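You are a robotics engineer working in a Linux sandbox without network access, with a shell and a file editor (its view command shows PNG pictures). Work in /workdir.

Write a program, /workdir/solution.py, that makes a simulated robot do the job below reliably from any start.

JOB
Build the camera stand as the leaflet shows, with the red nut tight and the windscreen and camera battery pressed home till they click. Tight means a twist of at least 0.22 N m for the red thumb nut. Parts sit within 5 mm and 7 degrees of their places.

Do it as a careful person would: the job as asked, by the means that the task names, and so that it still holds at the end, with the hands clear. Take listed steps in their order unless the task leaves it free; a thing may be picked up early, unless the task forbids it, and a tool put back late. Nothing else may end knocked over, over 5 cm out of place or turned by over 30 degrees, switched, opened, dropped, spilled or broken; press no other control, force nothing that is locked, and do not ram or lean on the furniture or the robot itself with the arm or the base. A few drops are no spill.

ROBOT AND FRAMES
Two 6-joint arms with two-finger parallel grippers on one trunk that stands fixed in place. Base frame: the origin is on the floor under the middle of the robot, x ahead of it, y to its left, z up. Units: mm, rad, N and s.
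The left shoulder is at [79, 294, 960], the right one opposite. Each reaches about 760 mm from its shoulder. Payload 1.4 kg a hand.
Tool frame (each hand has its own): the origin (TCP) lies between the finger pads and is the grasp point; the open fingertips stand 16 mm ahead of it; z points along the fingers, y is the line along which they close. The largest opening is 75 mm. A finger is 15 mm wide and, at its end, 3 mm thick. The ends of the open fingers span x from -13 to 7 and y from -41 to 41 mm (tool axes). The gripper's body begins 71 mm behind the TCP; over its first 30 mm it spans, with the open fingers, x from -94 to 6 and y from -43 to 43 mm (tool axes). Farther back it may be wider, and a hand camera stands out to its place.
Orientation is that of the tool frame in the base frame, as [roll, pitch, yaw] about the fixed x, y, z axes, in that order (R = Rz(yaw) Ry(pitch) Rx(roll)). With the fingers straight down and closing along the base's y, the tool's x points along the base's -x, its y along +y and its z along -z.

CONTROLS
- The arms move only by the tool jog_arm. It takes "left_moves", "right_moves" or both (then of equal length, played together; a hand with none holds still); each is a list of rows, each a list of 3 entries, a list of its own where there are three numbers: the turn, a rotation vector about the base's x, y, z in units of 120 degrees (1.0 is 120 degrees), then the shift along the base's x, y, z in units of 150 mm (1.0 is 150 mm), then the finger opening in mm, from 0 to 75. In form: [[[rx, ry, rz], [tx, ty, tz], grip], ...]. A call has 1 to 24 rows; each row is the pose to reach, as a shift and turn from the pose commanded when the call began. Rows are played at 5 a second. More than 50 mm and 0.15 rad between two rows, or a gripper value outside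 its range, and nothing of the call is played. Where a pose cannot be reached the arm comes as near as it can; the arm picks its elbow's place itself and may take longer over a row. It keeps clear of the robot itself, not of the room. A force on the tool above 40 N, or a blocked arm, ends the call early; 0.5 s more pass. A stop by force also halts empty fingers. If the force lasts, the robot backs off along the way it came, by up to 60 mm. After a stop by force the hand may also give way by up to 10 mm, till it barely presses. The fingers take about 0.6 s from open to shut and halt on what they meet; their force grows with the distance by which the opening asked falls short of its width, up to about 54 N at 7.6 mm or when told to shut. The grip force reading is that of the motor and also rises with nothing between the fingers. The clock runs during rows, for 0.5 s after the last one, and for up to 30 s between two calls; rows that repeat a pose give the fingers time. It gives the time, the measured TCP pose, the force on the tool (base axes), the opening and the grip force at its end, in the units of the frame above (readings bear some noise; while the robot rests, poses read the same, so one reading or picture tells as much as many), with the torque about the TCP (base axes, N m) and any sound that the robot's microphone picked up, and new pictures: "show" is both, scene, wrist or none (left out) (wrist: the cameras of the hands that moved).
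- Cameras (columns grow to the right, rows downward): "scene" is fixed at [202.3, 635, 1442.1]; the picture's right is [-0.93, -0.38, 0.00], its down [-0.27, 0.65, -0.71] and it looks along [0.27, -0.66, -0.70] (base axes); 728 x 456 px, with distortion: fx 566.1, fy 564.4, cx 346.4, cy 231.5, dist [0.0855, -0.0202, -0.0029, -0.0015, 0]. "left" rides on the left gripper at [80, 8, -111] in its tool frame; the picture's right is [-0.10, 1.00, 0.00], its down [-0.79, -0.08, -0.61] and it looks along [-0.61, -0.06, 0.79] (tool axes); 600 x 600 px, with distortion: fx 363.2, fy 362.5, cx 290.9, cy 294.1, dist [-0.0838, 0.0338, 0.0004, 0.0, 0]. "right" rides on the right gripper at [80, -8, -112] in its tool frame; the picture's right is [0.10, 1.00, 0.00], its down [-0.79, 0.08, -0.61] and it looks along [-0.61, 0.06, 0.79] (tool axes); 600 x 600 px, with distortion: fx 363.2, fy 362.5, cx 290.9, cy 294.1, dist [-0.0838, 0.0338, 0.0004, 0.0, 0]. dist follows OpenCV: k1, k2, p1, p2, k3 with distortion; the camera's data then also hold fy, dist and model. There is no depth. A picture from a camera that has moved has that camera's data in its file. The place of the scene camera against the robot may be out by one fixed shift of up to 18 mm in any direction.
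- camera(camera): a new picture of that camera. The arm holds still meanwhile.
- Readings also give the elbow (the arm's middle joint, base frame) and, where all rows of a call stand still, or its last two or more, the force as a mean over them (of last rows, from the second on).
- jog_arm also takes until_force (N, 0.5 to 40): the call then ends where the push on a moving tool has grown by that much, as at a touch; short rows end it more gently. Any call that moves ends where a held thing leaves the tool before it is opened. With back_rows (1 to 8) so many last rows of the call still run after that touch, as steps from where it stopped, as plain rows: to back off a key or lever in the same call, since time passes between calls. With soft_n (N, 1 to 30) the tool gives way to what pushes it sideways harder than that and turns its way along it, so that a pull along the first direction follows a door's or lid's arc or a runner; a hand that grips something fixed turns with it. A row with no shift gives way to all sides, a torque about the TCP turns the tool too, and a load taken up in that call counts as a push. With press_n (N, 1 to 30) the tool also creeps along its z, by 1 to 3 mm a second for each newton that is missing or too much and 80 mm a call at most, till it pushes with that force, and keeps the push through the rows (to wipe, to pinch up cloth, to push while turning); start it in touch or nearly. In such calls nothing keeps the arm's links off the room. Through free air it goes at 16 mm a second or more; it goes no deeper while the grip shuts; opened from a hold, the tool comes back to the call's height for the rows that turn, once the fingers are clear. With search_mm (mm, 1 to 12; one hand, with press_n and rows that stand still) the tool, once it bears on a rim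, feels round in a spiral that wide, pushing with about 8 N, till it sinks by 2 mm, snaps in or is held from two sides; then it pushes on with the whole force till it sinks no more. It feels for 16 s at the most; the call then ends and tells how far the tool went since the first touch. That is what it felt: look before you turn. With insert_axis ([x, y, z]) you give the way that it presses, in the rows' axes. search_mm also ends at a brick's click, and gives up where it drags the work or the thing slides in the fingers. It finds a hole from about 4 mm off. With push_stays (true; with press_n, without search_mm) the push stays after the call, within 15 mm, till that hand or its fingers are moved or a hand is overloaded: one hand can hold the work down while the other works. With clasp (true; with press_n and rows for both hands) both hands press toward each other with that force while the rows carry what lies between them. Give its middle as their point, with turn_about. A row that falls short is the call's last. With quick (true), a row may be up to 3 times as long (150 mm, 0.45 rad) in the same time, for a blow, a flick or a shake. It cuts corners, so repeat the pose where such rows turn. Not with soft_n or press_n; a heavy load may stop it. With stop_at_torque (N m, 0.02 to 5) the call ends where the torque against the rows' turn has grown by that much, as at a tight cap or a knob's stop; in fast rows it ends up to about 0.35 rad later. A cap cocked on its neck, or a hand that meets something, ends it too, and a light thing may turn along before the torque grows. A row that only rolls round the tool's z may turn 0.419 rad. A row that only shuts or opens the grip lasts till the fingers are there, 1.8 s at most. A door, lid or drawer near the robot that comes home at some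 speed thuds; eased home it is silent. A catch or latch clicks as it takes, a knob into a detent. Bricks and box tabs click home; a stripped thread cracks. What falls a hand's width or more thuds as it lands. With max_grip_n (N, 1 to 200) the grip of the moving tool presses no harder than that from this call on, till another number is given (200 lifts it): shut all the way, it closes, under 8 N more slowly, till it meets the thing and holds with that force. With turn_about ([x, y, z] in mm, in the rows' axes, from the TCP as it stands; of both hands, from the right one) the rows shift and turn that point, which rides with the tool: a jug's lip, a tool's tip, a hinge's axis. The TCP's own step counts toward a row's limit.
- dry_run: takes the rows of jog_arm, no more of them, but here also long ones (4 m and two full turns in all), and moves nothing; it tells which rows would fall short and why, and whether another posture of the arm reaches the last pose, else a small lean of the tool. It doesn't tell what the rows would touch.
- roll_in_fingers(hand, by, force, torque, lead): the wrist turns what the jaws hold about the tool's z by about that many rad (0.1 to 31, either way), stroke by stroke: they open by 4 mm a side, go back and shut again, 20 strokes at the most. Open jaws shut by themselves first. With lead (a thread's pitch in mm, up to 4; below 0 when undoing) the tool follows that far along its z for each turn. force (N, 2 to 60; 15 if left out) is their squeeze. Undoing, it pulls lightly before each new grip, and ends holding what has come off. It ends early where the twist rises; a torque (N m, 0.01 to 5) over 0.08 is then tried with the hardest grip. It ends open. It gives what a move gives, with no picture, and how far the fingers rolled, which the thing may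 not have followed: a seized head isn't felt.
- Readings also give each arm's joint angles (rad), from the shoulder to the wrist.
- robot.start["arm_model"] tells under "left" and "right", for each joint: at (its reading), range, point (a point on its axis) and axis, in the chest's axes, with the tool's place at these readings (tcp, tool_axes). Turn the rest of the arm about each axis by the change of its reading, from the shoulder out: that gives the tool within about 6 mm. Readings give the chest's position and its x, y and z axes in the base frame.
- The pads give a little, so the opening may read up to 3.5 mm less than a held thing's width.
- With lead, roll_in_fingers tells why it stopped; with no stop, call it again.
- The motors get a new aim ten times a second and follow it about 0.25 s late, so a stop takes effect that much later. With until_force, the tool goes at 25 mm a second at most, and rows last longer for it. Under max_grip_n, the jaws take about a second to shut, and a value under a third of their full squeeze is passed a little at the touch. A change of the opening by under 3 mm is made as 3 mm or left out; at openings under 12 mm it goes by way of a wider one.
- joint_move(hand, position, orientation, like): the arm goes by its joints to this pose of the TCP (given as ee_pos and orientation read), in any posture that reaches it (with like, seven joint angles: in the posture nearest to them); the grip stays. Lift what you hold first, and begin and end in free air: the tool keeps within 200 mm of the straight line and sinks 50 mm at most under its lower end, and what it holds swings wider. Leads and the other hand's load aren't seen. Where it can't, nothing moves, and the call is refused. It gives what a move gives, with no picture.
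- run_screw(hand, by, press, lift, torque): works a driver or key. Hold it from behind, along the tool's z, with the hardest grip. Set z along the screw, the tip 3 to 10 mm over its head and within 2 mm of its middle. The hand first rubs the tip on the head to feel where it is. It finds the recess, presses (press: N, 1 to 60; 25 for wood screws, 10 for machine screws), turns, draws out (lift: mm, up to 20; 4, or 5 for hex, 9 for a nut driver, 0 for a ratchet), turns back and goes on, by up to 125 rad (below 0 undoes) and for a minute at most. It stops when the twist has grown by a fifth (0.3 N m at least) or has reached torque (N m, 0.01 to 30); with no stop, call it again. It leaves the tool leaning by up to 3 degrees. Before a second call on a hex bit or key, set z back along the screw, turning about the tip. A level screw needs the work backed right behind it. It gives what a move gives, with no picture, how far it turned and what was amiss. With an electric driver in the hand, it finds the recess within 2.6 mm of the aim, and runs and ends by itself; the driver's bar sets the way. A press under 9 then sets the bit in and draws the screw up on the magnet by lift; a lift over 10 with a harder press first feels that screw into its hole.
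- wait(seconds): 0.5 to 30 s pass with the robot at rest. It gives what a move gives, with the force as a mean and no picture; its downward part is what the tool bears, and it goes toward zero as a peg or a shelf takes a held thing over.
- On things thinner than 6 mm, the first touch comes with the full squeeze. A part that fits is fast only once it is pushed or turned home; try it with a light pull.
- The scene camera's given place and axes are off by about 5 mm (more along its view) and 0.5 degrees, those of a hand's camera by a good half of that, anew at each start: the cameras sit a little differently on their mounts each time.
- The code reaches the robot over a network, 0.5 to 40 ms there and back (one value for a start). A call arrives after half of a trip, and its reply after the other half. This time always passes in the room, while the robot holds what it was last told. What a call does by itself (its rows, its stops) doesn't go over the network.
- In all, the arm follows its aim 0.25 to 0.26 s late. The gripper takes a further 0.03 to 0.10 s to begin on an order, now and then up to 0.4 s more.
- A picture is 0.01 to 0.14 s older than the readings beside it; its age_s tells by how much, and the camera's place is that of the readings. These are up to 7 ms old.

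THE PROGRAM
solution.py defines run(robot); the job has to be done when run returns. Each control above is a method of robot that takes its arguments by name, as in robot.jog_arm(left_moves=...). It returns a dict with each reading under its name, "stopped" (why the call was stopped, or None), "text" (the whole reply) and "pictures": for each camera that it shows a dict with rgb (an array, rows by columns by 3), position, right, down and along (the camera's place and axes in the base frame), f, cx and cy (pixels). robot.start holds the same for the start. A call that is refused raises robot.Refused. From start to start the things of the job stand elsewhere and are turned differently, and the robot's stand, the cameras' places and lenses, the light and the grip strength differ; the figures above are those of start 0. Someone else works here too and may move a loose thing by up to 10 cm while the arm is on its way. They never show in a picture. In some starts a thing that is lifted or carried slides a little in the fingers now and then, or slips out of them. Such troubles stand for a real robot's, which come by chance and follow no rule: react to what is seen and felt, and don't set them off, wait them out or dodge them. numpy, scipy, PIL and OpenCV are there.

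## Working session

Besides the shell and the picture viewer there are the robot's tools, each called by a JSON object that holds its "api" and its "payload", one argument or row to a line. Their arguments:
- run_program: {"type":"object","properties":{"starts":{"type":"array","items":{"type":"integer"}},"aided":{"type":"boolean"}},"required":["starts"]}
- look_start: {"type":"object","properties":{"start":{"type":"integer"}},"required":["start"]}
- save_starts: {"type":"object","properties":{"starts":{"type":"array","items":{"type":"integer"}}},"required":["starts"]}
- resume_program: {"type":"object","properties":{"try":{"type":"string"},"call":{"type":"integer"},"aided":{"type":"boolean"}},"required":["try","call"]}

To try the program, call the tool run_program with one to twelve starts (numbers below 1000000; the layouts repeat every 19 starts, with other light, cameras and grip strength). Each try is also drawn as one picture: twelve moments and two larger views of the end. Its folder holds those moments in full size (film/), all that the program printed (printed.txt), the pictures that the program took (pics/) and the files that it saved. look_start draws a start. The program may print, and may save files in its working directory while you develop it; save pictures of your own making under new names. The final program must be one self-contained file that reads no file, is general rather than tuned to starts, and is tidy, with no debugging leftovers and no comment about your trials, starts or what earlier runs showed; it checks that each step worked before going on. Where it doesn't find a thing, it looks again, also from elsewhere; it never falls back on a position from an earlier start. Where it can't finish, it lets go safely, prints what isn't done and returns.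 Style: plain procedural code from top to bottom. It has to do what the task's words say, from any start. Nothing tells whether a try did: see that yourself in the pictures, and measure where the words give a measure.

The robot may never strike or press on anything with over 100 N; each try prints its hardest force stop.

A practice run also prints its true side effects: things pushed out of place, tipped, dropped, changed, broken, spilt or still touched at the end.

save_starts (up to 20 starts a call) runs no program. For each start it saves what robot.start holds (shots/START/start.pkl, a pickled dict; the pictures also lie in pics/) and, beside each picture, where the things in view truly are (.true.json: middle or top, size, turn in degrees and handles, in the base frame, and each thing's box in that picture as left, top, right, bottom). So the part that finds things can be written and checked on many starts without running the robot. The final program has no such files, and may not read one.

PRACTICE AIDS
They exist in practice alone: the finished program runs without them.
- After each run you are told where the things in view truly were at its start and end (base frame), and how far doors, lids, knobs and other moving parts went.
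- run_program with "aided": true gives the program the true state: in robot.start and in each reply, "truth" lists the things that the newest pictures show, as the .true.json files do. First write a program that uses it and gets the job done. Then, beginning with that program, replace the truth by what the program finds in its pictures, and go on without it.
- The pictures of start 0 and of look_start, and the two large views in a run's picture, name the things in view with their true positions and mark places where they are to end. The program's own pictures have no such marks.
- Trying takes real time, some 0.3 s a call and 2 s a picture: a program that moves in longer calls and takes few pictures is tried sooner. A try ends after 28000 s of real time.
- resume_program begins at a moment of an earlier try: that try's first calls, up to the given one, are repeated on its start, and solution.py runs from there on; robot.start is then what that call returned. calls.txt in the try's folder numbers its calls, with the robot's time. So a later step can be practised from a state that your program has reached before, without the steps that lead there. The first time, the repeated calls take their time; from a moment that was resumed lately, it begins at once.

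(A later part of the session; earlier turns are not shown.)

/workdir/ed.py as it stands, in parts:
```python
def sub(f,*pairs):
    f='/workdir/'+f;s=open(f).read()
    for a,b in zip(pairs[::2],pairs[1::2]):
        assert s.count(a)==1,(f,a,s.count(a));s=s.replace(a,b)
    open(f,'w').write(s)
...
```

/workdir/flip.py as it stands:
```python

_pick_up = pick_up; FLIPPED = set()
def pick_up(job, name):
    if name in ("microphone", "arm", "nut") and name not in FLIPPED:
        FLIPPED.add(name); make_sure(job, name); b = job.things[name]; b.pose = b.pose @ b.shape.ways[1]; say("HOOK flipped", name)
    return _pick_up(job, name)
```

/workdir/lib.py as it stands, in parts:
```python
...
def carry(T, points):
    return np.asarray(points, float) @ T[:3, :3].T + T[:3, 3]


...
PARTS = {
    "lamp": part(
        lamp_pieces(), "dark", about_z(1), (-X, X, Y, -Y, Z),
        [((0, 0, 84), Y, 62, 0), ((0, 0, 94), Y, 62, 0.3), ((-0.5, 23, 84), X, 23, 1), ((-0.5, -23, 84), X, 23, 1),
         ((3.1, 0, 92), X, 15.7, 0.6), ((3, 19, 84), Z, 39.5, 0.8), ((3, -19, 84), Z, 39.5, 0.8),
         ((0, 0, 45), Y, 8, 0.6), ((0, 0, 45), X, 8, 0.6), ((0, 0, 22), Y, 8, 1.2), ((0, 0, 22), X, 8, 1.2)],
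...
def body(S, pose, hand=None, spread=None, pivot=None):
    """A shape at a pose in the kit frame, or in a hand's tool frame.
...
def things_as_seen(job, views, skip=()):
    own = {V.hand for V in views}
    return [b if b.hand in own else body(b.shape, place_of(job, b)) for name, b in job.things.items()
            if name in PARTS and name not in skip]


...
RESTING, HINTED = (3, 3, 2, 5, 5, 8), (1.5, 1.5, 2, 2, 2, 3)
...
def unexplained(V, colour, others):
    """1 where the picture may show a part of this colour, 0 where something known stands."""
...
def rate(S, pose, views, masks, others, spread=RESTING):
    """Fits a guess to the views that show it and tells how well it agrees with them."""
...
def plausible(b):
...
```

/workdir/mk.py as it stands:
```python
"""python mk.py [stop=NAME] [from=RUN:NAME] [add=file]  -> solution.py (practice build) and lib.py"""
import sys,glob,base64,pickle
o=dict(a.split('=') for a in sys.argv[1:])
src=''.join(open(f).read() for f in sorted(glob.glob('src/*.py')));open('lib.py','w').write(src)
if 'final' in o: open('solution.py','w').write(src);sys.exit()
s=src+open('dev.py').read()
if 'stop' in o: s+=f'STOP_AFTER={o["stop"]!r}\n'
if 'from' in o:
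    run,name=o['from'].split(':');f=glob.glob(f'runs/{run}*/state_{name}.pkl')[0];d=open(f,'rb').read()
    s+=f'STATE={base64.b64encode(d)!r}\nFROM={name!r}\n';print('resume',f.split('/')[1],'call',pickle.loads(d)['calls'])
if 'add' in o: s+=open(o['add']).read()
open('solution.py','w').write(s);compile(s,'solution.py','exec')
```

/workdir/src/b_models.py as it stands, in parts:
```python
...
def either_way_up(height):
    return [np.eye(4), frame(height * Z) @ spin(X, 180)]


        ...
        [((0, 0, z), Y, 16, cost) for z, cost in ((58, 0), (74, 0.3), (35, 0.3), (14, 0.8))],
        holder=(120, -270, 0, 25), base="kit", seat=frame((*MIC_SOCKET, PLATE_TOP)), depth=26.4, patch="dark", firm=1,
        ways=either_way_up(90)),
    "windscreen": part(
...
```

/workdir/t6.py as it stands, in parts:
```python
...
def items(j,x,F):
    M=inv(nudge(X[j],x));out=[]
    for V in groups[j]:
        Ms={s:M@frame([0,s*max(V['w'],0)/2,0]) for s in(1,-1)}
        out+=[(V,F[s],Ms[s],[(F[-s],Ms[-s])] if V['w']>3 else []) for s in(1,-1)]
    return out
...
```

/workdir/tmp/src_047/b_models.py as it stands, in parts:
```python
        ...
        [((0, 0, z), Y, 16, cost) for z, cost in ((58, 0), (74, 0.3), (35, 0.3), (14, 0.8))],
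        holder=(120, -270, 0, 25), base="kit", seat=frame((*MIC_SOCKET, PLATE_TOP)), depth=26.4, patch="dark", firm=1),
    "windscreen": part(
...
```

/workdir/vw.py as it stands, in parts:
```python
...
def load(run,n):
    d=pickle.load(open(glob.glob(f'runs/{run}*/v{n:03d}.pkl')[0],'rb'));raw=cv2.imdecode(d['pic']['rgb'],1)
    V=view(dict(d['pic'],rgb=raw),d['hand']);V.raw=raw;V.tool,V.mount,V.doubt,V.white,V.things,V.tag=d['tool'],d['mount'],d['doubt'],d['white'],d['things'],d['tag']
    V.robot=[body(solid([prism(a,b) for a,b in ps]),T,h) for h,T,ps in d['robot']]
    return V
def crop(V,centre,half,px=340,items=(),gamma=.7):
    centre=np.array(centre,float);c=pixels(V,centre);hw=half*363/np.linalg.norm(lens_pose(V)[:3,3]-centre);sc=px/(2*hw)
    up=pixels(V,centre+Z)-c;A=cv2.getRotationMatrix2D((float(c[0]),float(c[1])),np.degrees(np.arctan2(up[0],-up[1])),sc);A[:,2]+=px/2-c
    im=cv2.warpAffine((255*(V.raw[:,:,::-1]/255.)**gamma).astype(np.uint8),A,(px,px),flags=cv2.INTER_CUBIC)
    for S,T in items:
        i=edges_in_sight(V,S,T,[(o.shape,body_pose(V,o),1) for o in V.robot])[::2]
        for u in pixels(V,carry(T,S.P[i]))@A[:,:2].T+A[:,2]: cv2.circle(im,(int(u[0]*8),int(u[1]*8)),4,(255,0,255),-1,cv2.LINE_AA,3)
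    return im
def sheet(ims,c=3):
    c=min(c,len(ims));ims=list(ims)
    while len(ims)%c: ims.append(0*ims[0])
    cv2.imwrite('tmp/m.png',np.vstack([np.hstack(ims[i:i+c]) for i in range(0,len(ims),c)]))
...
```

{"api": "run_program", "payload": {
  "starts": [138,139,140,141]
}}

```text
start 138: the program ran to its end; ended at 1251 s after 524 calls; force stops 0; side effects: none; picture: runs/048_start138/film.png
truly, at the start (base frame, mm): silver post middle [603.0, 125.0, 839.0], turned -90.0 degrees; blue camera arm middle [553.0, 254.0, 755.0], turned 141.0 degrees; black camera middle [441.0, -211.0, 775.0], turned -26.0 degrees; small lamp middle [603.0, -230.0, 797.0], turned -90.0 degrees; white diffuser middle [528.0, -305.0, 770.0], turned -90.0 degrees; silver microphone middle [618.0, -320.0, 789.0], turned -90.0 degrees; red thumb nut middle [373.0, -107.0, 756.0], turned -105.0 degrees; yellow camera battery middle [464.0, -341.0, 751.0], turned 153.0 degrees; orange windscreen middle [354.0, -227.0, 759.0], turned -57.0 degrees; stand plate middle [498.0, -50.0, 767.0], turned -90.0 degrees; grey kit board middle [508.0, -50.0, 755.0], turned -90.0 degrees
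truly, at the end (base frame, mm): silver post middle [558.0, -50.0, 847.0], turned -90.0 degrees; blue camera arm middle [512.0, -50.0, 923.0], turned -90.0 degrees; black camera middle [477.0, -50.0, 933.0], turned -90.0 degrees; small lamp middle [559.0, 26.0, 805.0], turned -92.0 degrees; white diffuser middle [552.0, 27.0, 845.0], turned -92.0 degrees; silver microphone middle [560.0, -126.0, 797.0], turned -179.0 degrees; red thumb nut middle [557.0, -50.0, 939.0], turned -157.0 degrees; yellow camera battery middle [477.0, -50.0, 959.0], turned -90.0 degrees; orange windscreen middle [560.0, -126.0, 836.0], turned 162.0 degrees
[118] the microphone is not where it was
[128] the windscreen is not where it was
[262] the arm does not sit in its place
[341] the nut does not show in the left hand
[347] the nut does not show in the left hand
The camera stand is built.

start 139: the program ran to its end; ended at 1472 s after 357 calls; force stops 0; side effects: none; picture: runs/048_start139/film.png
truly, at the start (base frame, mm): silver post middle [553.0, 275.0, 839.0], turned -90.0 degrees; blue camera arm middle [409.0, 429.0, 754.0], turned -172.0 degrees; black camera middle [291.0, 38.0, 774.0], turned -162.0 degrees; small lamp middle [594.0, 152.0, 757.0], turned -13.0 degrees; white diffuser middle [478.0, -155.0, 770.0], turned -90.0 degrees; silver microphone middle [568.0, -170.0, 789.0], turned -90.0 degrees; red thumb nut middle [300.0, 191.0, 756.0], turned -31.0 degrees; yellow camera battery middle [369.0, -220.0, 749.0], turned 46.0 degrees; orange windscreen middle [299.0, 104.0, 759.0], turned 86.0 degrees; stand plate middle [448.0, 100.0, 767.0], turned -90.0 degrees; grey kit board middle [458.0, 100.0, 755.0], turned -90.0 degrees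; stand leaflet middle [738.0, 100.0, 873.0], turned -90.0 degrees
truly, at the end (base frame, mm): silver post middle [553.0, 275.0, 839.0], turned -90.0 degrees; blue camera arm middle [409.0, 429.0, 754.0], turned -172.0 degrees; black camera middle [291.0, 38.0, 774.0], turned -161.0 degrees; small lamp middle [509.0, 176.0, 805.0], turned -90.0 degrees; silver microphone middle [510.0, 24.0, 797.0], turned 29.0 degrees; red thumb nut middle [300.0, 191.0, 756.0], turned -31.0 degrees; yellow camera battery middle [369.0, -220.0, 749.0], turned 46.0 degrees; orange windscreen middle [299.0, 104.0, 759.0], turned 86.0 degrees
[143] the microphone is not where it was
[177] the microphone is not to be found
[212] the microphone is not to be found
[247] the microphone is not to be found
[282] the microphone is not to be found
[317] the microphone is not to be found
[354] the microphone is not to be found
[354] giving up on the microphone
Not done: microphone, windscreen, post, arm, nut, camera, battery

start 140: the program ran to its end; ended at 1367 s after 353 calls; force stops 0; side effects: none; picture: runs/048_start140/film.png
truly, at the start (base frame, mm): silver post middle [553.0, 275.0, 839.0], turned -90.0 degrees; blue camera arm middle [421.0, 281.0, 755.0], turned -123.0 degrees; black camera middle [318.0, 63.0, 774.0], turned -115.0 degrees; small lamp middle [581.0, -29.0, 757.0], turned 49.0 degrees; white diffuser middle [478.0, -155.0, 770.0], turned -90.0 degrees; silver microphone middle [568.0, -170.0, 789.0], turned -90.0 degrees; red thumb nut middle [289.0, 131.0, 756.0], turned -81.0 degrees; yellow camera battery middle [420.0, -141.0, 751.0], turned 24.0 degrees; orange windscreen middle [323.0, -2.0, 759.0], turned 106.0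 degrees; stand plate middle [448.0, 100.0, 767.0], turned -90.0 degrees; grey kit board middle [458.0, 100.0, 755.0], turned -90.0 degrees; stand leaflet middle [745.0, 88.0, 873.0], turned -90.0 degrees
truly, at the end (base frame, mm): silver post middle [553.0, 275.0, 839.0], turned -90.0 degrees; blue camera arm middle [421.0, 281.0, 755.0], turned -123.0 degrees; black camera middle [318.0, 63.0, 774.0], turned -115.0 degrees; small lamp middle [509.0, 176.0, 805.0], turned -88.0 degrees; white diffuser middle [503.0, 176.0, 845.0], turned -88.0 degrees; silver microphone middle [510.0, 24.0, 797.0], turned 15.0 degrees; red thumb nut middle [289.0, 131.0, 756.0], turned -81.0 degrees; yellow camera battery middle [420.0, -141.0, 751.0], turned 24.0 degrees; orange windscreen middle [323.0, -2.0, 759.0], turned 106.0 degrees; stand plate middle [448.0, 100.0, 767.0], turned -90.0 degrees
[134] the microphone is not where it was
[171] the microphone is not to be found
[206] the microphone is not to be found
[241] the microphone is not to be found
[278] the microphone is not to be found
[315] the microphone is not to be found
[350] the microphone is not to be found
[350] giving up on the microphone
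Not done: microphone, windscreen, post, arm, nut, camera, battery

start 141: the program ran to its end; ended at 1383 s after 543 calls; force stops 0; side effects: none; picture: runs/048_start141/film.png
truly, at the start (base frame, mm): silver post middle [603.0, 325.0, 839.0], turned -90.0 degrees; blue camera arm middle [598.0, 416.0, 755.0], turned 115.0 degrees; black camera middle [459.0, -27.0, 774.0], turned -115.0 degrees; small lamp middle [694.0, 71.0, 773.0], turned -180.0 degrees; white diffuser middle [528.0, -105.0, 770.0], turned -90.0 degrees; silver microphone middle [618.0, -120.0, 789.0], turned -90.0 degrees; red thumb nut middle [370.0, -3.0, 756.0], turned 158.0 degrees; yellow camera battery middle [379.0, -154.0, 751.0], turned 95.0 degrees; orange windscreen middle [350.0, 61.0, 759.0], turned -171.0 degrees; stand plate middle [498.0, 150.0, 767.0], turned -90.0 degrees; grey kit board middle [508.0, 150.0, 755.0], turned -90.0 degrees
truly, at the end (base frame, mm): silver post middle [559.0, 150.0, 847.0], turned -90.0 degrees; blue camera arm middle [513.0, 150.0, 923.0], turned -91.0 degrees; black camera middle [477.0, 150.0, 933.0], turned -91.0 degrees; small lamp middle [560.0, 226.0, 805.0], turned -89.0 degrees; white diffuser middle [553.0, 226.0, 845.0], turned -89.0 degrees; silver microphone middle [560.0, 74.0, 797.0], turned 46.0 degrees; red thumb nut middle [557.0, 150.0, 939.0], turned 111.0 degrees; yellow camera battery middle [477.0, 150.0, 959.0], turned -90.0 degrees; orange windscreen middle [560.0, 74.0, 836.0], turned 108.0 degrees; stand plate middle [498.0, 150.0, 767.0], turned -90.0 degrees; grey kit board middle [508.0, 150.0, 755.0], turned -90.0 degrees
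[144] the microphone is not where it was
[330] the arm does not sit in its place
[394] the nut does not show in the left hand
The camera stand is built.
```

```bash
cd /workdir && for s in 138 139 140 141; do echo == $s; awk '/HOOK flipped microphone/{p=1} p' runs/048_start$s/log.txt | grep -E "HOOK|TROUBLE|take |put_in|look_at|adopt|make_sure|DONE|let_go|hunt|set_down|hand_over|put_aside" | cut -c1-150 | head -22; done
```

```text
== 138
[74 168s] HOOK flipped microphone
[74 168s] make_sure microphone [] [] calls 0 changed False
[75 188s] take microphone right w16.0 slant[0. 0. 0.]0 p[ 117.9 -272.    77.4] tilt60 az45 grasp [ 2.3  0.  12.7] [-0.9  0.   0.5]
[82 199s] hand_over p[ -98.4 -123.6  152.7] tilt51 az97
[85 209s] take microphone left w16.0 slant[0. 0. 0.]0 p[-97.3 -64.8 163.9] tilt74 az-30 grasp [-0.  -2.3 75.3] [ 0.   0.9 -0.5]
[96 229s] put_in microphone p[ 59.7 -73.9  82.1] tilt59 az-45
[110 252s] let_go F [-4.9  3.7  4.6] slack (0.4 -0.4 -1.0|-0.2 -0.2 0.1)
[118 267s]   look_at v043 right [ 61.5 -74.4  54.2] kit 0.82
[118 267s] TROUBLE mount:2520 mount:2364 bring_home:2284 put_in:2169 inspect:2147 make_sure:2512 make_sure:1916 Trouble('the microphone is not where i
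[120 269s] hunt microphone
[122 273s]   look_at v044 right [ 62.3 -76.2  52. ] kit 0.85
[122 273s]   adopt microphone [ 57.4 -77.5  56.9] up [0.1 0.  1. ] 0.88 0.23 197 [144, 133]
[124 277s]   look_at v045 right [ 56.5 -75.7  59.9] kit 0.83
[124 277s]   adopt microphone [ 62.5 -76.2  52.1] up [0. 0. 1.] 0.86 0.23 365 [233]
[124 277s] DONE microphone offset 0.2 mm 0.4 deg
[126 282s]   look_at v046 right [-154.  -181.9   15. ] kit 0.83
[126 282s] make_sure windscreen [0, 0] [1.0, -1.0] calls 2 changed False
[126 282s] take windscreen right w30.0 slant[0. 0. 0.]0 p[-150.1 -180.9   21.6] tilt30 az32 grasp [-6.7  0.  25.8] [ 0.9  0.  -0.5]
[128 302s] TROUBLE mount:2520 mount:2364 bring_home:2279 pick_up:2554 pick_up:1956 take:1854 Trouble('the windscreen is not where it was')
[132 307s] hunt windscreen
[134 310s]   look_at v048 right [-144.4 -177.2   14.9] kit 0.88
[134 310s]   adopt windscreen [-112.  -217.3   15.8] up [-1.  0. -0.] 0.95 0.85 144 [244, 244, 186]
== 139
[96 222s] HOOK flipped microphone
[96 222s] make_sure microphone [] [] calls 0 changed False
[97 243s] take microphone right w16.0 slant[0. 0. 0.]0 p[ 118.8 -271.6   57. ] tilt45 az59 grasp [-1.9  0.  33.1] [0.7 0.  0.7]
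[104 253s] hand_over p[-107.3   -8.   202.5] tilt76 az54
[106 262s] take microphone left w16.0 slant[0. 0. 0.]0 p[-111.9   34.   190.7] tilt56 az-92 grasp [-0.  -1.9 75.9] [ 0.   0.7 -0.7]
[117 284s] put_in microphone p[ 62.8 -76.4  81.2] tilt38 az-30
[136 316s] let_go F [-0.1  0.4  2.1] slack (0.4 -0.0 -0.8|-0.1 -0.2 0.3)
[143 329s]   look_at v048 left [ 61.2 -74.3  54.3] kit 0.82
[143 329s] TROUBLE mount:2520 mount:2364 bring_home:2284 put_in:2169 inspect:2147 make_sure:2512 make_sure:1916 Trouble('the microphone is not where i
[145 331s] hunt microphone
[147 334s]   look_at v049 left [ 62.3 -76.2  52. ] kit 0.82
[149 341s]   look_at v050 left [ 61.9 -76.2  50. ] kit 0.81
[153 356s]   look_at v051 right [ 130. -100.   50.] kit 0.83
[157 375s]   look_at v052 left [-110.    0.   50.] kit 0.85
[159 384s]   look_at v053 left [130. 130.  50.] kit 0.79
[162 403s]   look_at v054 right [-120. -200.   50.] kit 0.87
[164 417s]   look_at v055 right [  40. -300.   50.] kit 0.82
[166 426s]   look_at v056 right [ 170. -330.   50.] kit 0.90
[169 444s]   look_at v057 left [-110.  200.   50.] kit 0.88
[172 462s]   look_at v058 right [-100. -380.   50.] kit 0.91
[175 477s]   look_at v059 left [ 40. 300.  50.] kit 0.86
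[177 494s]   look_at v060 left [-100.  380.   50.] kit 0.90
== 140
[92 221s] HOOK flipped microphone
[92 221s] make_sure microphone [] [] calls 0 changed False
[93 241s] take microphone right w16.0 slant[0. 0. 0.]0 p[ 118.9 -271.6   57. ] tilt45 az59 grasp [-1.9  0.  33.1] [0.7 0.  0.7]
[100 251s] hand_over p[-107.6   -5.7  202.3] tilt77 az53
[102 261s] take microphone left w16.0 slant[0. 0. 0.]0 p[-111.9   37.   188.7] tilt56 az-96 grasp [-0.  -1.9 75.9] [ 0.   0.7 -0.7]
[112 283s] put_in microphone p[ 60.8 -74.9  83. ] tilt40 az-45
[127 308s] let_go F [-1.3  1.5  5.1] slack (-0.5 0.0 -2.4|-0.5 -0.1 -0.2)
[134 320s]   look_at v044 left [ 61.3 -73.9  54.5] kit 0.85
[134 320s] TROUBLE mount:2520 mount:2364 bring_home:2284 put_in:2169 inspect:2147 make_sure:2512 make_sure:1916 Trouble('the microphone is not where i
[136 322s] hunt microphone
[138 325s]   look_at v045 left [ 62.3 -76.2  52. ] kit 0.84
[138 325s]   adopt microphone [ 56.5 -76.2  74. ] up [ 0.2 -0.   1. ] 0.75 0.11 223 [127, 113, 112]
[140 331s]   look_at v046 left [ 55.3 -74.2  76.8] kit 0.85
[142 340s]   look_at v047 left [ 62.  -75.8  50. ] kit 0.88
[147 359s]   look_at v048 right [ 130. -100.   50.] kit 0.82
[151 378s]   look_at v049 left [-110.    0.   50.] kit 0.87
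[153 389s]   look_at v050 left [130. 130.  50.] kit 0.80
[156 406s]   look_at v051 right [-120. -200.   50.] kit 0.81
[158 419s]   look_at v052 right [  40. -300.   50.] kit 0.77
[160 433s]   look_at v053 right [ 170. -330.   50.] kit 0.91
[163 454s]   look_at v054 left [-110.  200.   50.] kit 0.90
[166 468s]   look_at v055 right [-100. -380.   50.] kit 0.81
== 141
[101 286s] HOOK flipped microphone
[101 286s] make_sure microphone [] [] calls 0 changed False
[102 304s] take microphone right w16.0 slant[0. 0. 0.]0 p[ 118.  -270.8   57. ] tilt45 az29 grasp [-1.9  0.  33.1] [0.7 0.  0.7]
[110 316s] hand_over p[-109.8  -58.5  201.7] tilt77 az56
[112 324s] take microphone left w16.0 slant[0. 0. 0.]0 p[-112.   -18.4  194.6] tilt56 az-95 grasp [-0.  -1.9 75.9] [ 0.   0.7 -0.7]
[122 349s] put_in microphone p[ 60.3 -75.1  82.3] tilt40 az-30
[137 374s] let_go F [-1.2  0.8  5. ] slack (0.6 -0.0 -2.6|-0.4 -0.6 0.2)
[144 385s]   look_at v048 left [ 61.6 -74.4  54.3] kit 0.82
[144 385s] TROUBLE mount:2520 mount:2364 bring_home:2284 put_in:2169 inspect:2147 make_sure:2512 make_sure:1916 Trouble('the microphone is not where i
[146 387s] hunt microphone
[148 391s]   look_at v049 left [ 62.3 -76.2  52. ] kit 0.86
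[151 403s]   look_at v050 left [ 62.3 -76.3  50. ] kit 0.84
[153 411s]   look_at v051 left [ 130. -100.   50.] kit 0.87
[153 411s]   adopt microphone [ 62.3 -76.3  52.1] up [ 0. -0. -1.] 0.83 0.30 360 [184]
[155 419s]   look_at v052 left [ 63.9 -77.4  49.1] kit 0.86
[155 419s]   adopt microphone [ 62.4 -76.3  52.1] up [ 0. -0. -1.] 0.86 0.21 484 [257]
[155 419s] make_sure microphone [257] [] calls 0 changed False
[156 439s] take microphone right w16.0 slant[0. 0. 0.]0 p[ 60.5 -77.1  84.4] tilt59 az16 grasp [-2.3  0.  12.7] [0.9 0.  0.5]
[164 452s] hand_over p[-101.2 -412.2   78.6] tilt54 az70
[167 463s] take microphone left w16.0 slant[0. 0. 0.]0 p[ -86.4 -356.8   95.8] tilt78 az-45 grasp [ 0.   2.3 75.3] [-0.  -0.9 -0.5]
[178 485s] put_in microphone p[ 59.9 -72.   81.5] tilt54 az-60
[205 530s] let_go F [-2.4 -0.5 -1.7] slack (-0.5 1.0 -1.5|-0.0 0.3 0.4)
```

```bash
cd /workdir && cat > t.py <<'E'
from vw import *
import re
ims=[];name='microphone';S=PARTS[name]
for tag,ns in (('048_start138',(41,42,43,44,45)),('048_start139',(46,47,48,49,50)),('048_start140',(42,43,44,45,46))):
  for n in ns:
    V=load(tag,n);views=[V]
    job=SimpleNamespace(hands={},things={m:body(PARTS[m],t[2]) for m,t in V.things.items() if m!=name})
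    others=things_as_seen(job,[],(name,));masks=[unexplained(V,S.colour,others) for V in views];out=''
    for T in S.ways:
        f=rate(S,S.seat@T,views,masks,others,HINTED);out+=' | %.0f sh %.2f seen %d patch %d area %d m %.2f %s %s'%(f.score,f.share,f.seen,f.patch,f.area,f.match,f.borne,plausible(f))
    print(tag[-3:],n,out)
    ims+=[crop(V,carry(S.seat,S.middle),70,240,[])]
sheet(ims,5)
E
python t.py
```

```text
138 41  | 70 sh 0.64 seen 156 patch -143 area 438 m -0.18 True False | 55 sh 0.65 seen 104 patch 0 area 429 m 0.23 True False
138 42  | 114 sh 0.76 seen 176 patch -13 area 655 m 0.49 True True | 94 sh 0.85 seen 124 patch 0 area 652 m 0.60 True True
138 43  | 98 sh 0.76 seen 153 patch 0 area 0 m 0.00 True True | 79 sh 0.90 seen 104 patch 0 area 0 m 0.00 True True
138 44  | 132 sh 0.85 seen 182 patch 21 area 571 m 0.26 True True | 87 sh 0.84 seen 122 patch 0 area 573 m 0.38 True True
138 45  | 129 sh 0.85 seen 184 patch -16 area 403 m 0.22 True True | 104 sh 0.98 seen 124 patch 0 area 400 m 0.54 True True
139 46  | 108 sh 0.80 seen 172 patch 0 area 392 m -0.35 True True | 84 sh 0.89 seen 122 patch 0 area 390 m -0.37 True True
139 47  | 109 sh 0.79 seen 172 patch -28 area 62 m -0.28 True False | 98 sh 0.98 seen 122 patch 0 area 59 m 0.37 True True
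139 48  | 96 sh 0.76 seen 148 patch 0 area 0 m 0.00 True True | 78 sh 0.91 seen 102 patch 0 area 0 m 0.00 True True
139 49  | 115 sh 0.84 seen 184 patch -124 area 545 m -0.27 True False | 78 sh 0.82 seen 124 patch 0 area 547 m -0.12 True True
139 50  | 105 sh 0.70 seen 196 patch 4 area 324 m -0.05 True True | 78 sh 0.81 seen 124 patch 0 area 327 m -0.02 True True
140 42  | 102 sh 0.76 seen 175 patch 0 area 447 m -0.40 True True | 76 sh 0.84 seen 122 patch 0 area 452 m -0.40 True True
140 43  | 101 sh 0.80 seen 171 patch -122 area 359 m -0.49 True False | 89 sh 0.93 seen 122 patch 0 area 348 m -0.35 True True
140 44  | 101 sh 0.81 seen 145 patch 0 area 0 m 0.00 True True | 82 sh 0.95 seen 102 patch 0 area 0 m 0.00 True True
140 45  | 120 sh 0.86 seen 184 patch -114 area 545 m -0.16 True False | 95 sh 0.96 seen 122 patch 0 area 540 m 0.11 True True
140 46  | 109 sh 0.82 seen 188 patch -222 area 816 m -0.11 True False | 92 sh 0.89 seen 122 patch 0 area 836 m 0.21 True True
```

View /workdir/tmp/m.png

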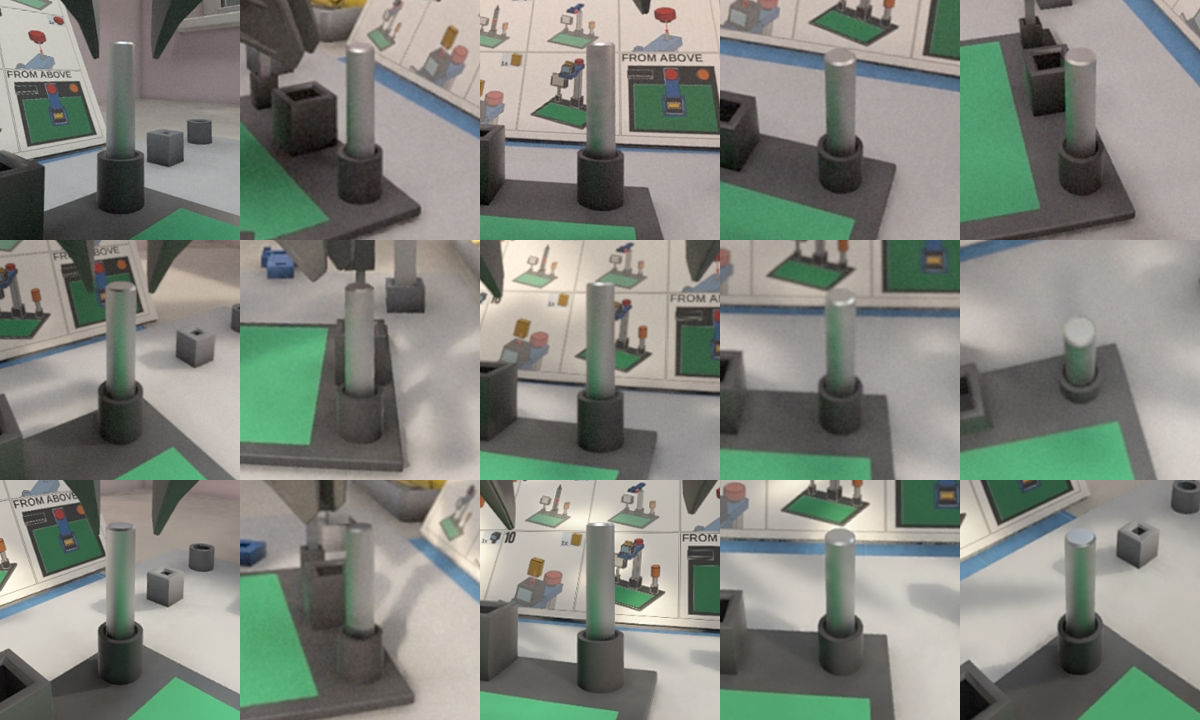

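```bash
cd /workdir && python - <<'E'
from ed import *
sub('src/b_models.py','''depth=26.4, patch="dark", firm=1,
        ways=either_way_up(90))''','''depth=26.4, patch="dark", firm=1)''')
E
for s in 138 141; do echo == $s; awk '/HOOK flipped arm/{p=1} p' runs/048_start$s/log.txt | grep -E "HOOK|TROUBLE|take |put_in|look_at|adopt|make_sure|DONE|let_go|hunt|set_down|hand_over|put_aside" | cut -c1-170 | head -40; done
```

```text
== 138
[222 477s] HOOK flipped arm
[222 477s] make_sure arm [] [1.0, -1.0, -1.0, 1.0] calls 0 changed False
[223 488s] take arm left w32.0 slant[0. 0. 0.]0 p[ 34.2 279.6  18. ] tilt15 az49 grasp [-11.7   0.   -3.3] [-0.3  0.   1. ]
[231 504s] hand_over p[-123.5  -56.3  110.6] tilt68 az-82
[234 516s] take arm right w52.0 slant[0. 0. 0.]0 p[-138.2 -113.5  151.7] tilt56 az77 grasp [-82.6   0.    9.7] [ 1.   0.  -0.3]
[243 537s] put_in arm p[-21.2  -0.2 176.8] tilt76 az-0
[258 565s] let_go F [1.1 1.4 1.4] slack (0.3 1.2 0.4|0.8 -0.3 0.1)
[262 568s] make_sure arm [628, 526] [1.0, -1.0, -1.0, 1.0] calls 0 changed False
[262 568s] TROUBLE mount:2520 mount:2371 Trouble('the arm does not sit in its place')
[266 575s] hunt arm
[270 585s]   look_at v086 right [ 14.8  -0.8 178.2] kit 0.81
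[270 585s]   adopt arm [ 15.    0.1 168.8] up [ 0.1 -0.  -1. ] 0.94 0.86 470 [431, 386]
[272 596s]   look_at v087 right [  5.5   5.  170.9] kit 0.87
[272 596s]   adopt arm [ 14.5  -0.2 169.5] up [ 0.1 -0.  -1. ] 0.96 0.85 923 [967, 823]
[272 596s] make_sure arm [967, 823] [1.0, -1.0, -1.0, 1.0] calls 0 changed False
[272 596s] take arm right w32.0 slant[0. 0. 0.]0 p[ 42.3  -0.2 174.7] tilt49 az0 grasp [-16.9   0.    7.1] [0.7 0.  0.7]
[279 623s] hand_over p[-53.4 110.2 176.8] tilt71 az34
[281 628s] take arm left w52.0 slant[0. 0. 0.]0 p[-112.6  127.9  191.4] tilt81 az-44 grasp [-82.3   0.   10.3] [ 0.9  0.  -0.5]
[291 651s] put_in arm p[-22.9  -1.4 177.3] tilt58 az1
[307 678s] let_go F [-0.9 -0.   1.9] slack (1.8 -1.9 0.0|-0.3 0.0 -0.0)
[311 682s] make_sure arm [962, 657] [1.0, -1.0, -1.0, 1.0] calls 0 changed False
[311 682s] DONE arm offset 1.5 mm 4.0 deg
[311 682s] make_sure nut [425, 323] [1.0, -1.0, -1.0, 1.0] calls 0 changed False
[311 682s] HOOK flipped nut
[311 682s] make_sure nut [] [1.0, -1.0, -1.0, 1.0] calls 0 changed False
[312 699s] take nut right w33.0 slant[0. 0. 0.]0 p[-129.5  -54.2   21.4] tilt41 az-32 grasp [0.  5.4 9.6] [ 0.  -0.7  0.7]
[320 713s] set_down [-135.5  130.5   16.4]
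[324 728s] let_go F [-4.4 -5.3  4.6] slack (0.1 0.3 -1.2|0.1 -0.1 -0.3)
[326 731s] make_sure nut [] [1.0, -1.0, -1.0, 1.0] calls 0 changed False
[328 739s] take nut left w33.0 slant[0. 0. 0.]0 p[-127.   145.2   23.8] tilt15 az-120 grasp [ 0.   7.4 17. ] [ 0.  -1.  -0.3]
[336 751s] put_in nut p[ 53.7  11.  196.5] tilt84 az-61
[341 764s] TROUBLE mount:2520 mount:2364 bring_home:2284 put_in:2158 line_up:2066 misfit:2479 misfit:2053 Trouble('the nut does not show in the left hand')
[347 769s] TROUBLE check_hold:1892 Trouble('the nut does not show in the left hand')
[347 769s] put_aside nut
[350 785s] let_go F [0.1 1.1 2.9] slack (1.3 -0.4 -0.3|-0.0 -0.9 0.0)
[352 788s] hunt nut
[354 791s]   look_at v111 left [-130.3  139.8   18.4] kit 0.92
[354 791s]   adopt nut [-129.7  142.7   16.7] up [ 0.7 -0.7 -0. ] 0.97 0.91 115 [139]
[356 795s]   look_at v112 left [-130.4  142.5   17. ] kit 0.90
[356 795s]   adopt nut [-129.8  143.1   16.7] up [ 0.7 -0.7 -0. ] 0.95 0.89 232 [282]
== 141
[289 695s] HOOK flipped arm
[289 695s] make_sure arm [] [-1.0, 1.0] calls 0 changed False
[291 710s] take arm left w32.0 slant[0. 0. 0.]0 p[ 70.4 252.3  18.3] tilt16 az27 grasp [-11.7   0.   -3.3] [-0.3  0.   1. ]
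[299 725s] hand_over p[-121.  -222.2   80.2] tilt64 az-75
[302 740s] take arm right w52.0 slant[0. 0. 0.]0 p[-112.6 -279.2  119.3] tilt57 az97 grasp [-82.6   0.    9.7] [ 1.   0.  -0.3]
[311 760s] put_in arm p[-21.1   0.3 177.4] tilt75 az-0
[326 789s] let_go F [-2.5 -3.6  1.1] slack (-0.1 -0.6 -0.3|0.2 -0.5 0.1)
[330 793s] make_sure arm [423, 329] [-1.0, 1.0] calls 0 changed False
[330 793s] TROUBLE mount:2520 mount:2371 Trouble('the arm does not sit in its place')
[334 799s] hunt arm
[338 807s]   look_at v108 left [ 14.3   0.3 177.6] kit 0.81
[338 807s]   adopt arm [ 14.7   0.  169.4] up [ 0.1  0.  -1. ] 0.92 -0.35 484 [161, 75, 59]
[340 820s]   look_at v109 left [  5.2   4.9 171.2] kit 0.86
[340 820s]   adopt arm [ 14.6   0.  169.3] up [ 0.1  0.  -1. ] 0.94 0.21 867 [598]
[340 820s] make_sure arm [598] [-1.0, 1.0] calls 0 changed False
[340 820s] take arm left w52.0 slant[0. 0. 0.]0 p[-22.8  -0.  169.3] tilt64 az-0 grasp [-82.3   0.    7.7] [0.9 0.  0.5]
[349 850s] hand_over p[-150.1 -250.   126.8] tilt43 az-31
[352 857s] take arm right w14.6 slant[0. 0. 0.]0 p[-143.  -285.7   89.9] tilt25 az109 grasp [-31.4 -11.    7.3] [0.5 0.9 0. ]
[362 883s] put_in arm p[ 27.2 -10.3 174.7] tilt90 az60
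[376 906s] let_go F [-5.  -3.5  3. ] slack (-0.8 -0.3 2.2|0.5 -0.2 0.0)
[380 910s] make_sure arm [691, 422] [-1.0, 1.0] calls 0 changed False
[380 910s] DONE arm offset 2.5 mm 3.8 deg
[380 910s] make_sure nut [580, 450] [-1.0, 1.0] calls 0 changed False
[380 910s] HOOK flipped nut
[380 910s] make_sure nut [] [-1.0, 1.0] calls 0 changed False
[382 932s] take nut left w33.0 slant[0. 0. 0.]0 p[-131.5 -152.7   22.2] tilt28 az-17 grasp [ 0.  -3.9  8.3] [0.  0.5 0.9]
[390 944s] hand_over p[ -94.7 -356.6   72.2] tilt64 az-53
[394 951s] TROUBLE mount:2520 mount:2364 bring_home:2285 regrasp:2016 hand_over:1980 check_hold:1892 Trouble('the nut does not show in the left hand')
[398 957s] put_in nut p[ 52.2   3.1 203.9] tilt28 az-24
[411 979s] let_go F [ 5.9 -1.8  4. ] slack (-1.1 -0.3 -0.6|0.0 0.2 0.1)
[415 983s] make_sure nut [279, 189] [-1.0, 1.0] calls 0 changed False
[477 1259s] DONE nut offset 0.4 mm 2.4 deg
[477 1259s] make_sure camera [1746, 1521, 1224, 1096] [-1.0, 1.0] calls 0 changed False
[477 1259s] take camera left w40.0 slant[0. 0. 0.]0 p[ -45.1 -174.4   44. ] tilt59 az-25 grasp [-6.7  0.  43.8] [ 0.9  0.  -0.5]
[484 1271s] put_in camera p[-24.6   3.2 205.1] tilt62 az-1
[498 1294s] let_go F [-0.8 -0.3  3.2] slack (1.4 -0.5 0.0|-0.4 -0.5 0.4)
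[502 1298s] make_sure camera [306, 237, 231, 214] [-1.0, 1.0] calls 0 changed False
[502 1298s] DONE camera offset 0.8 mm 0.8 deg
[502 1298s] make_sure battery [206, 152, 120] [-1.0, 1.0] calls 0 changed False
[504 1307s] take battery left w25.0 slant[0. 0. 0.]0 p[-134.8 -305.6   22.4] tilt18 az0 grasp [16.3  0.  30.3] [-1.   0.  -0.3]
```

```bash
cd /workdir && python mk.py && python lint.py; grep -c HOOK solution.py; rm -rf tmp/src_049; cp -r src tmp/src_049
```

```text
unused global run
attrs never read set()
no docstring []
0
```

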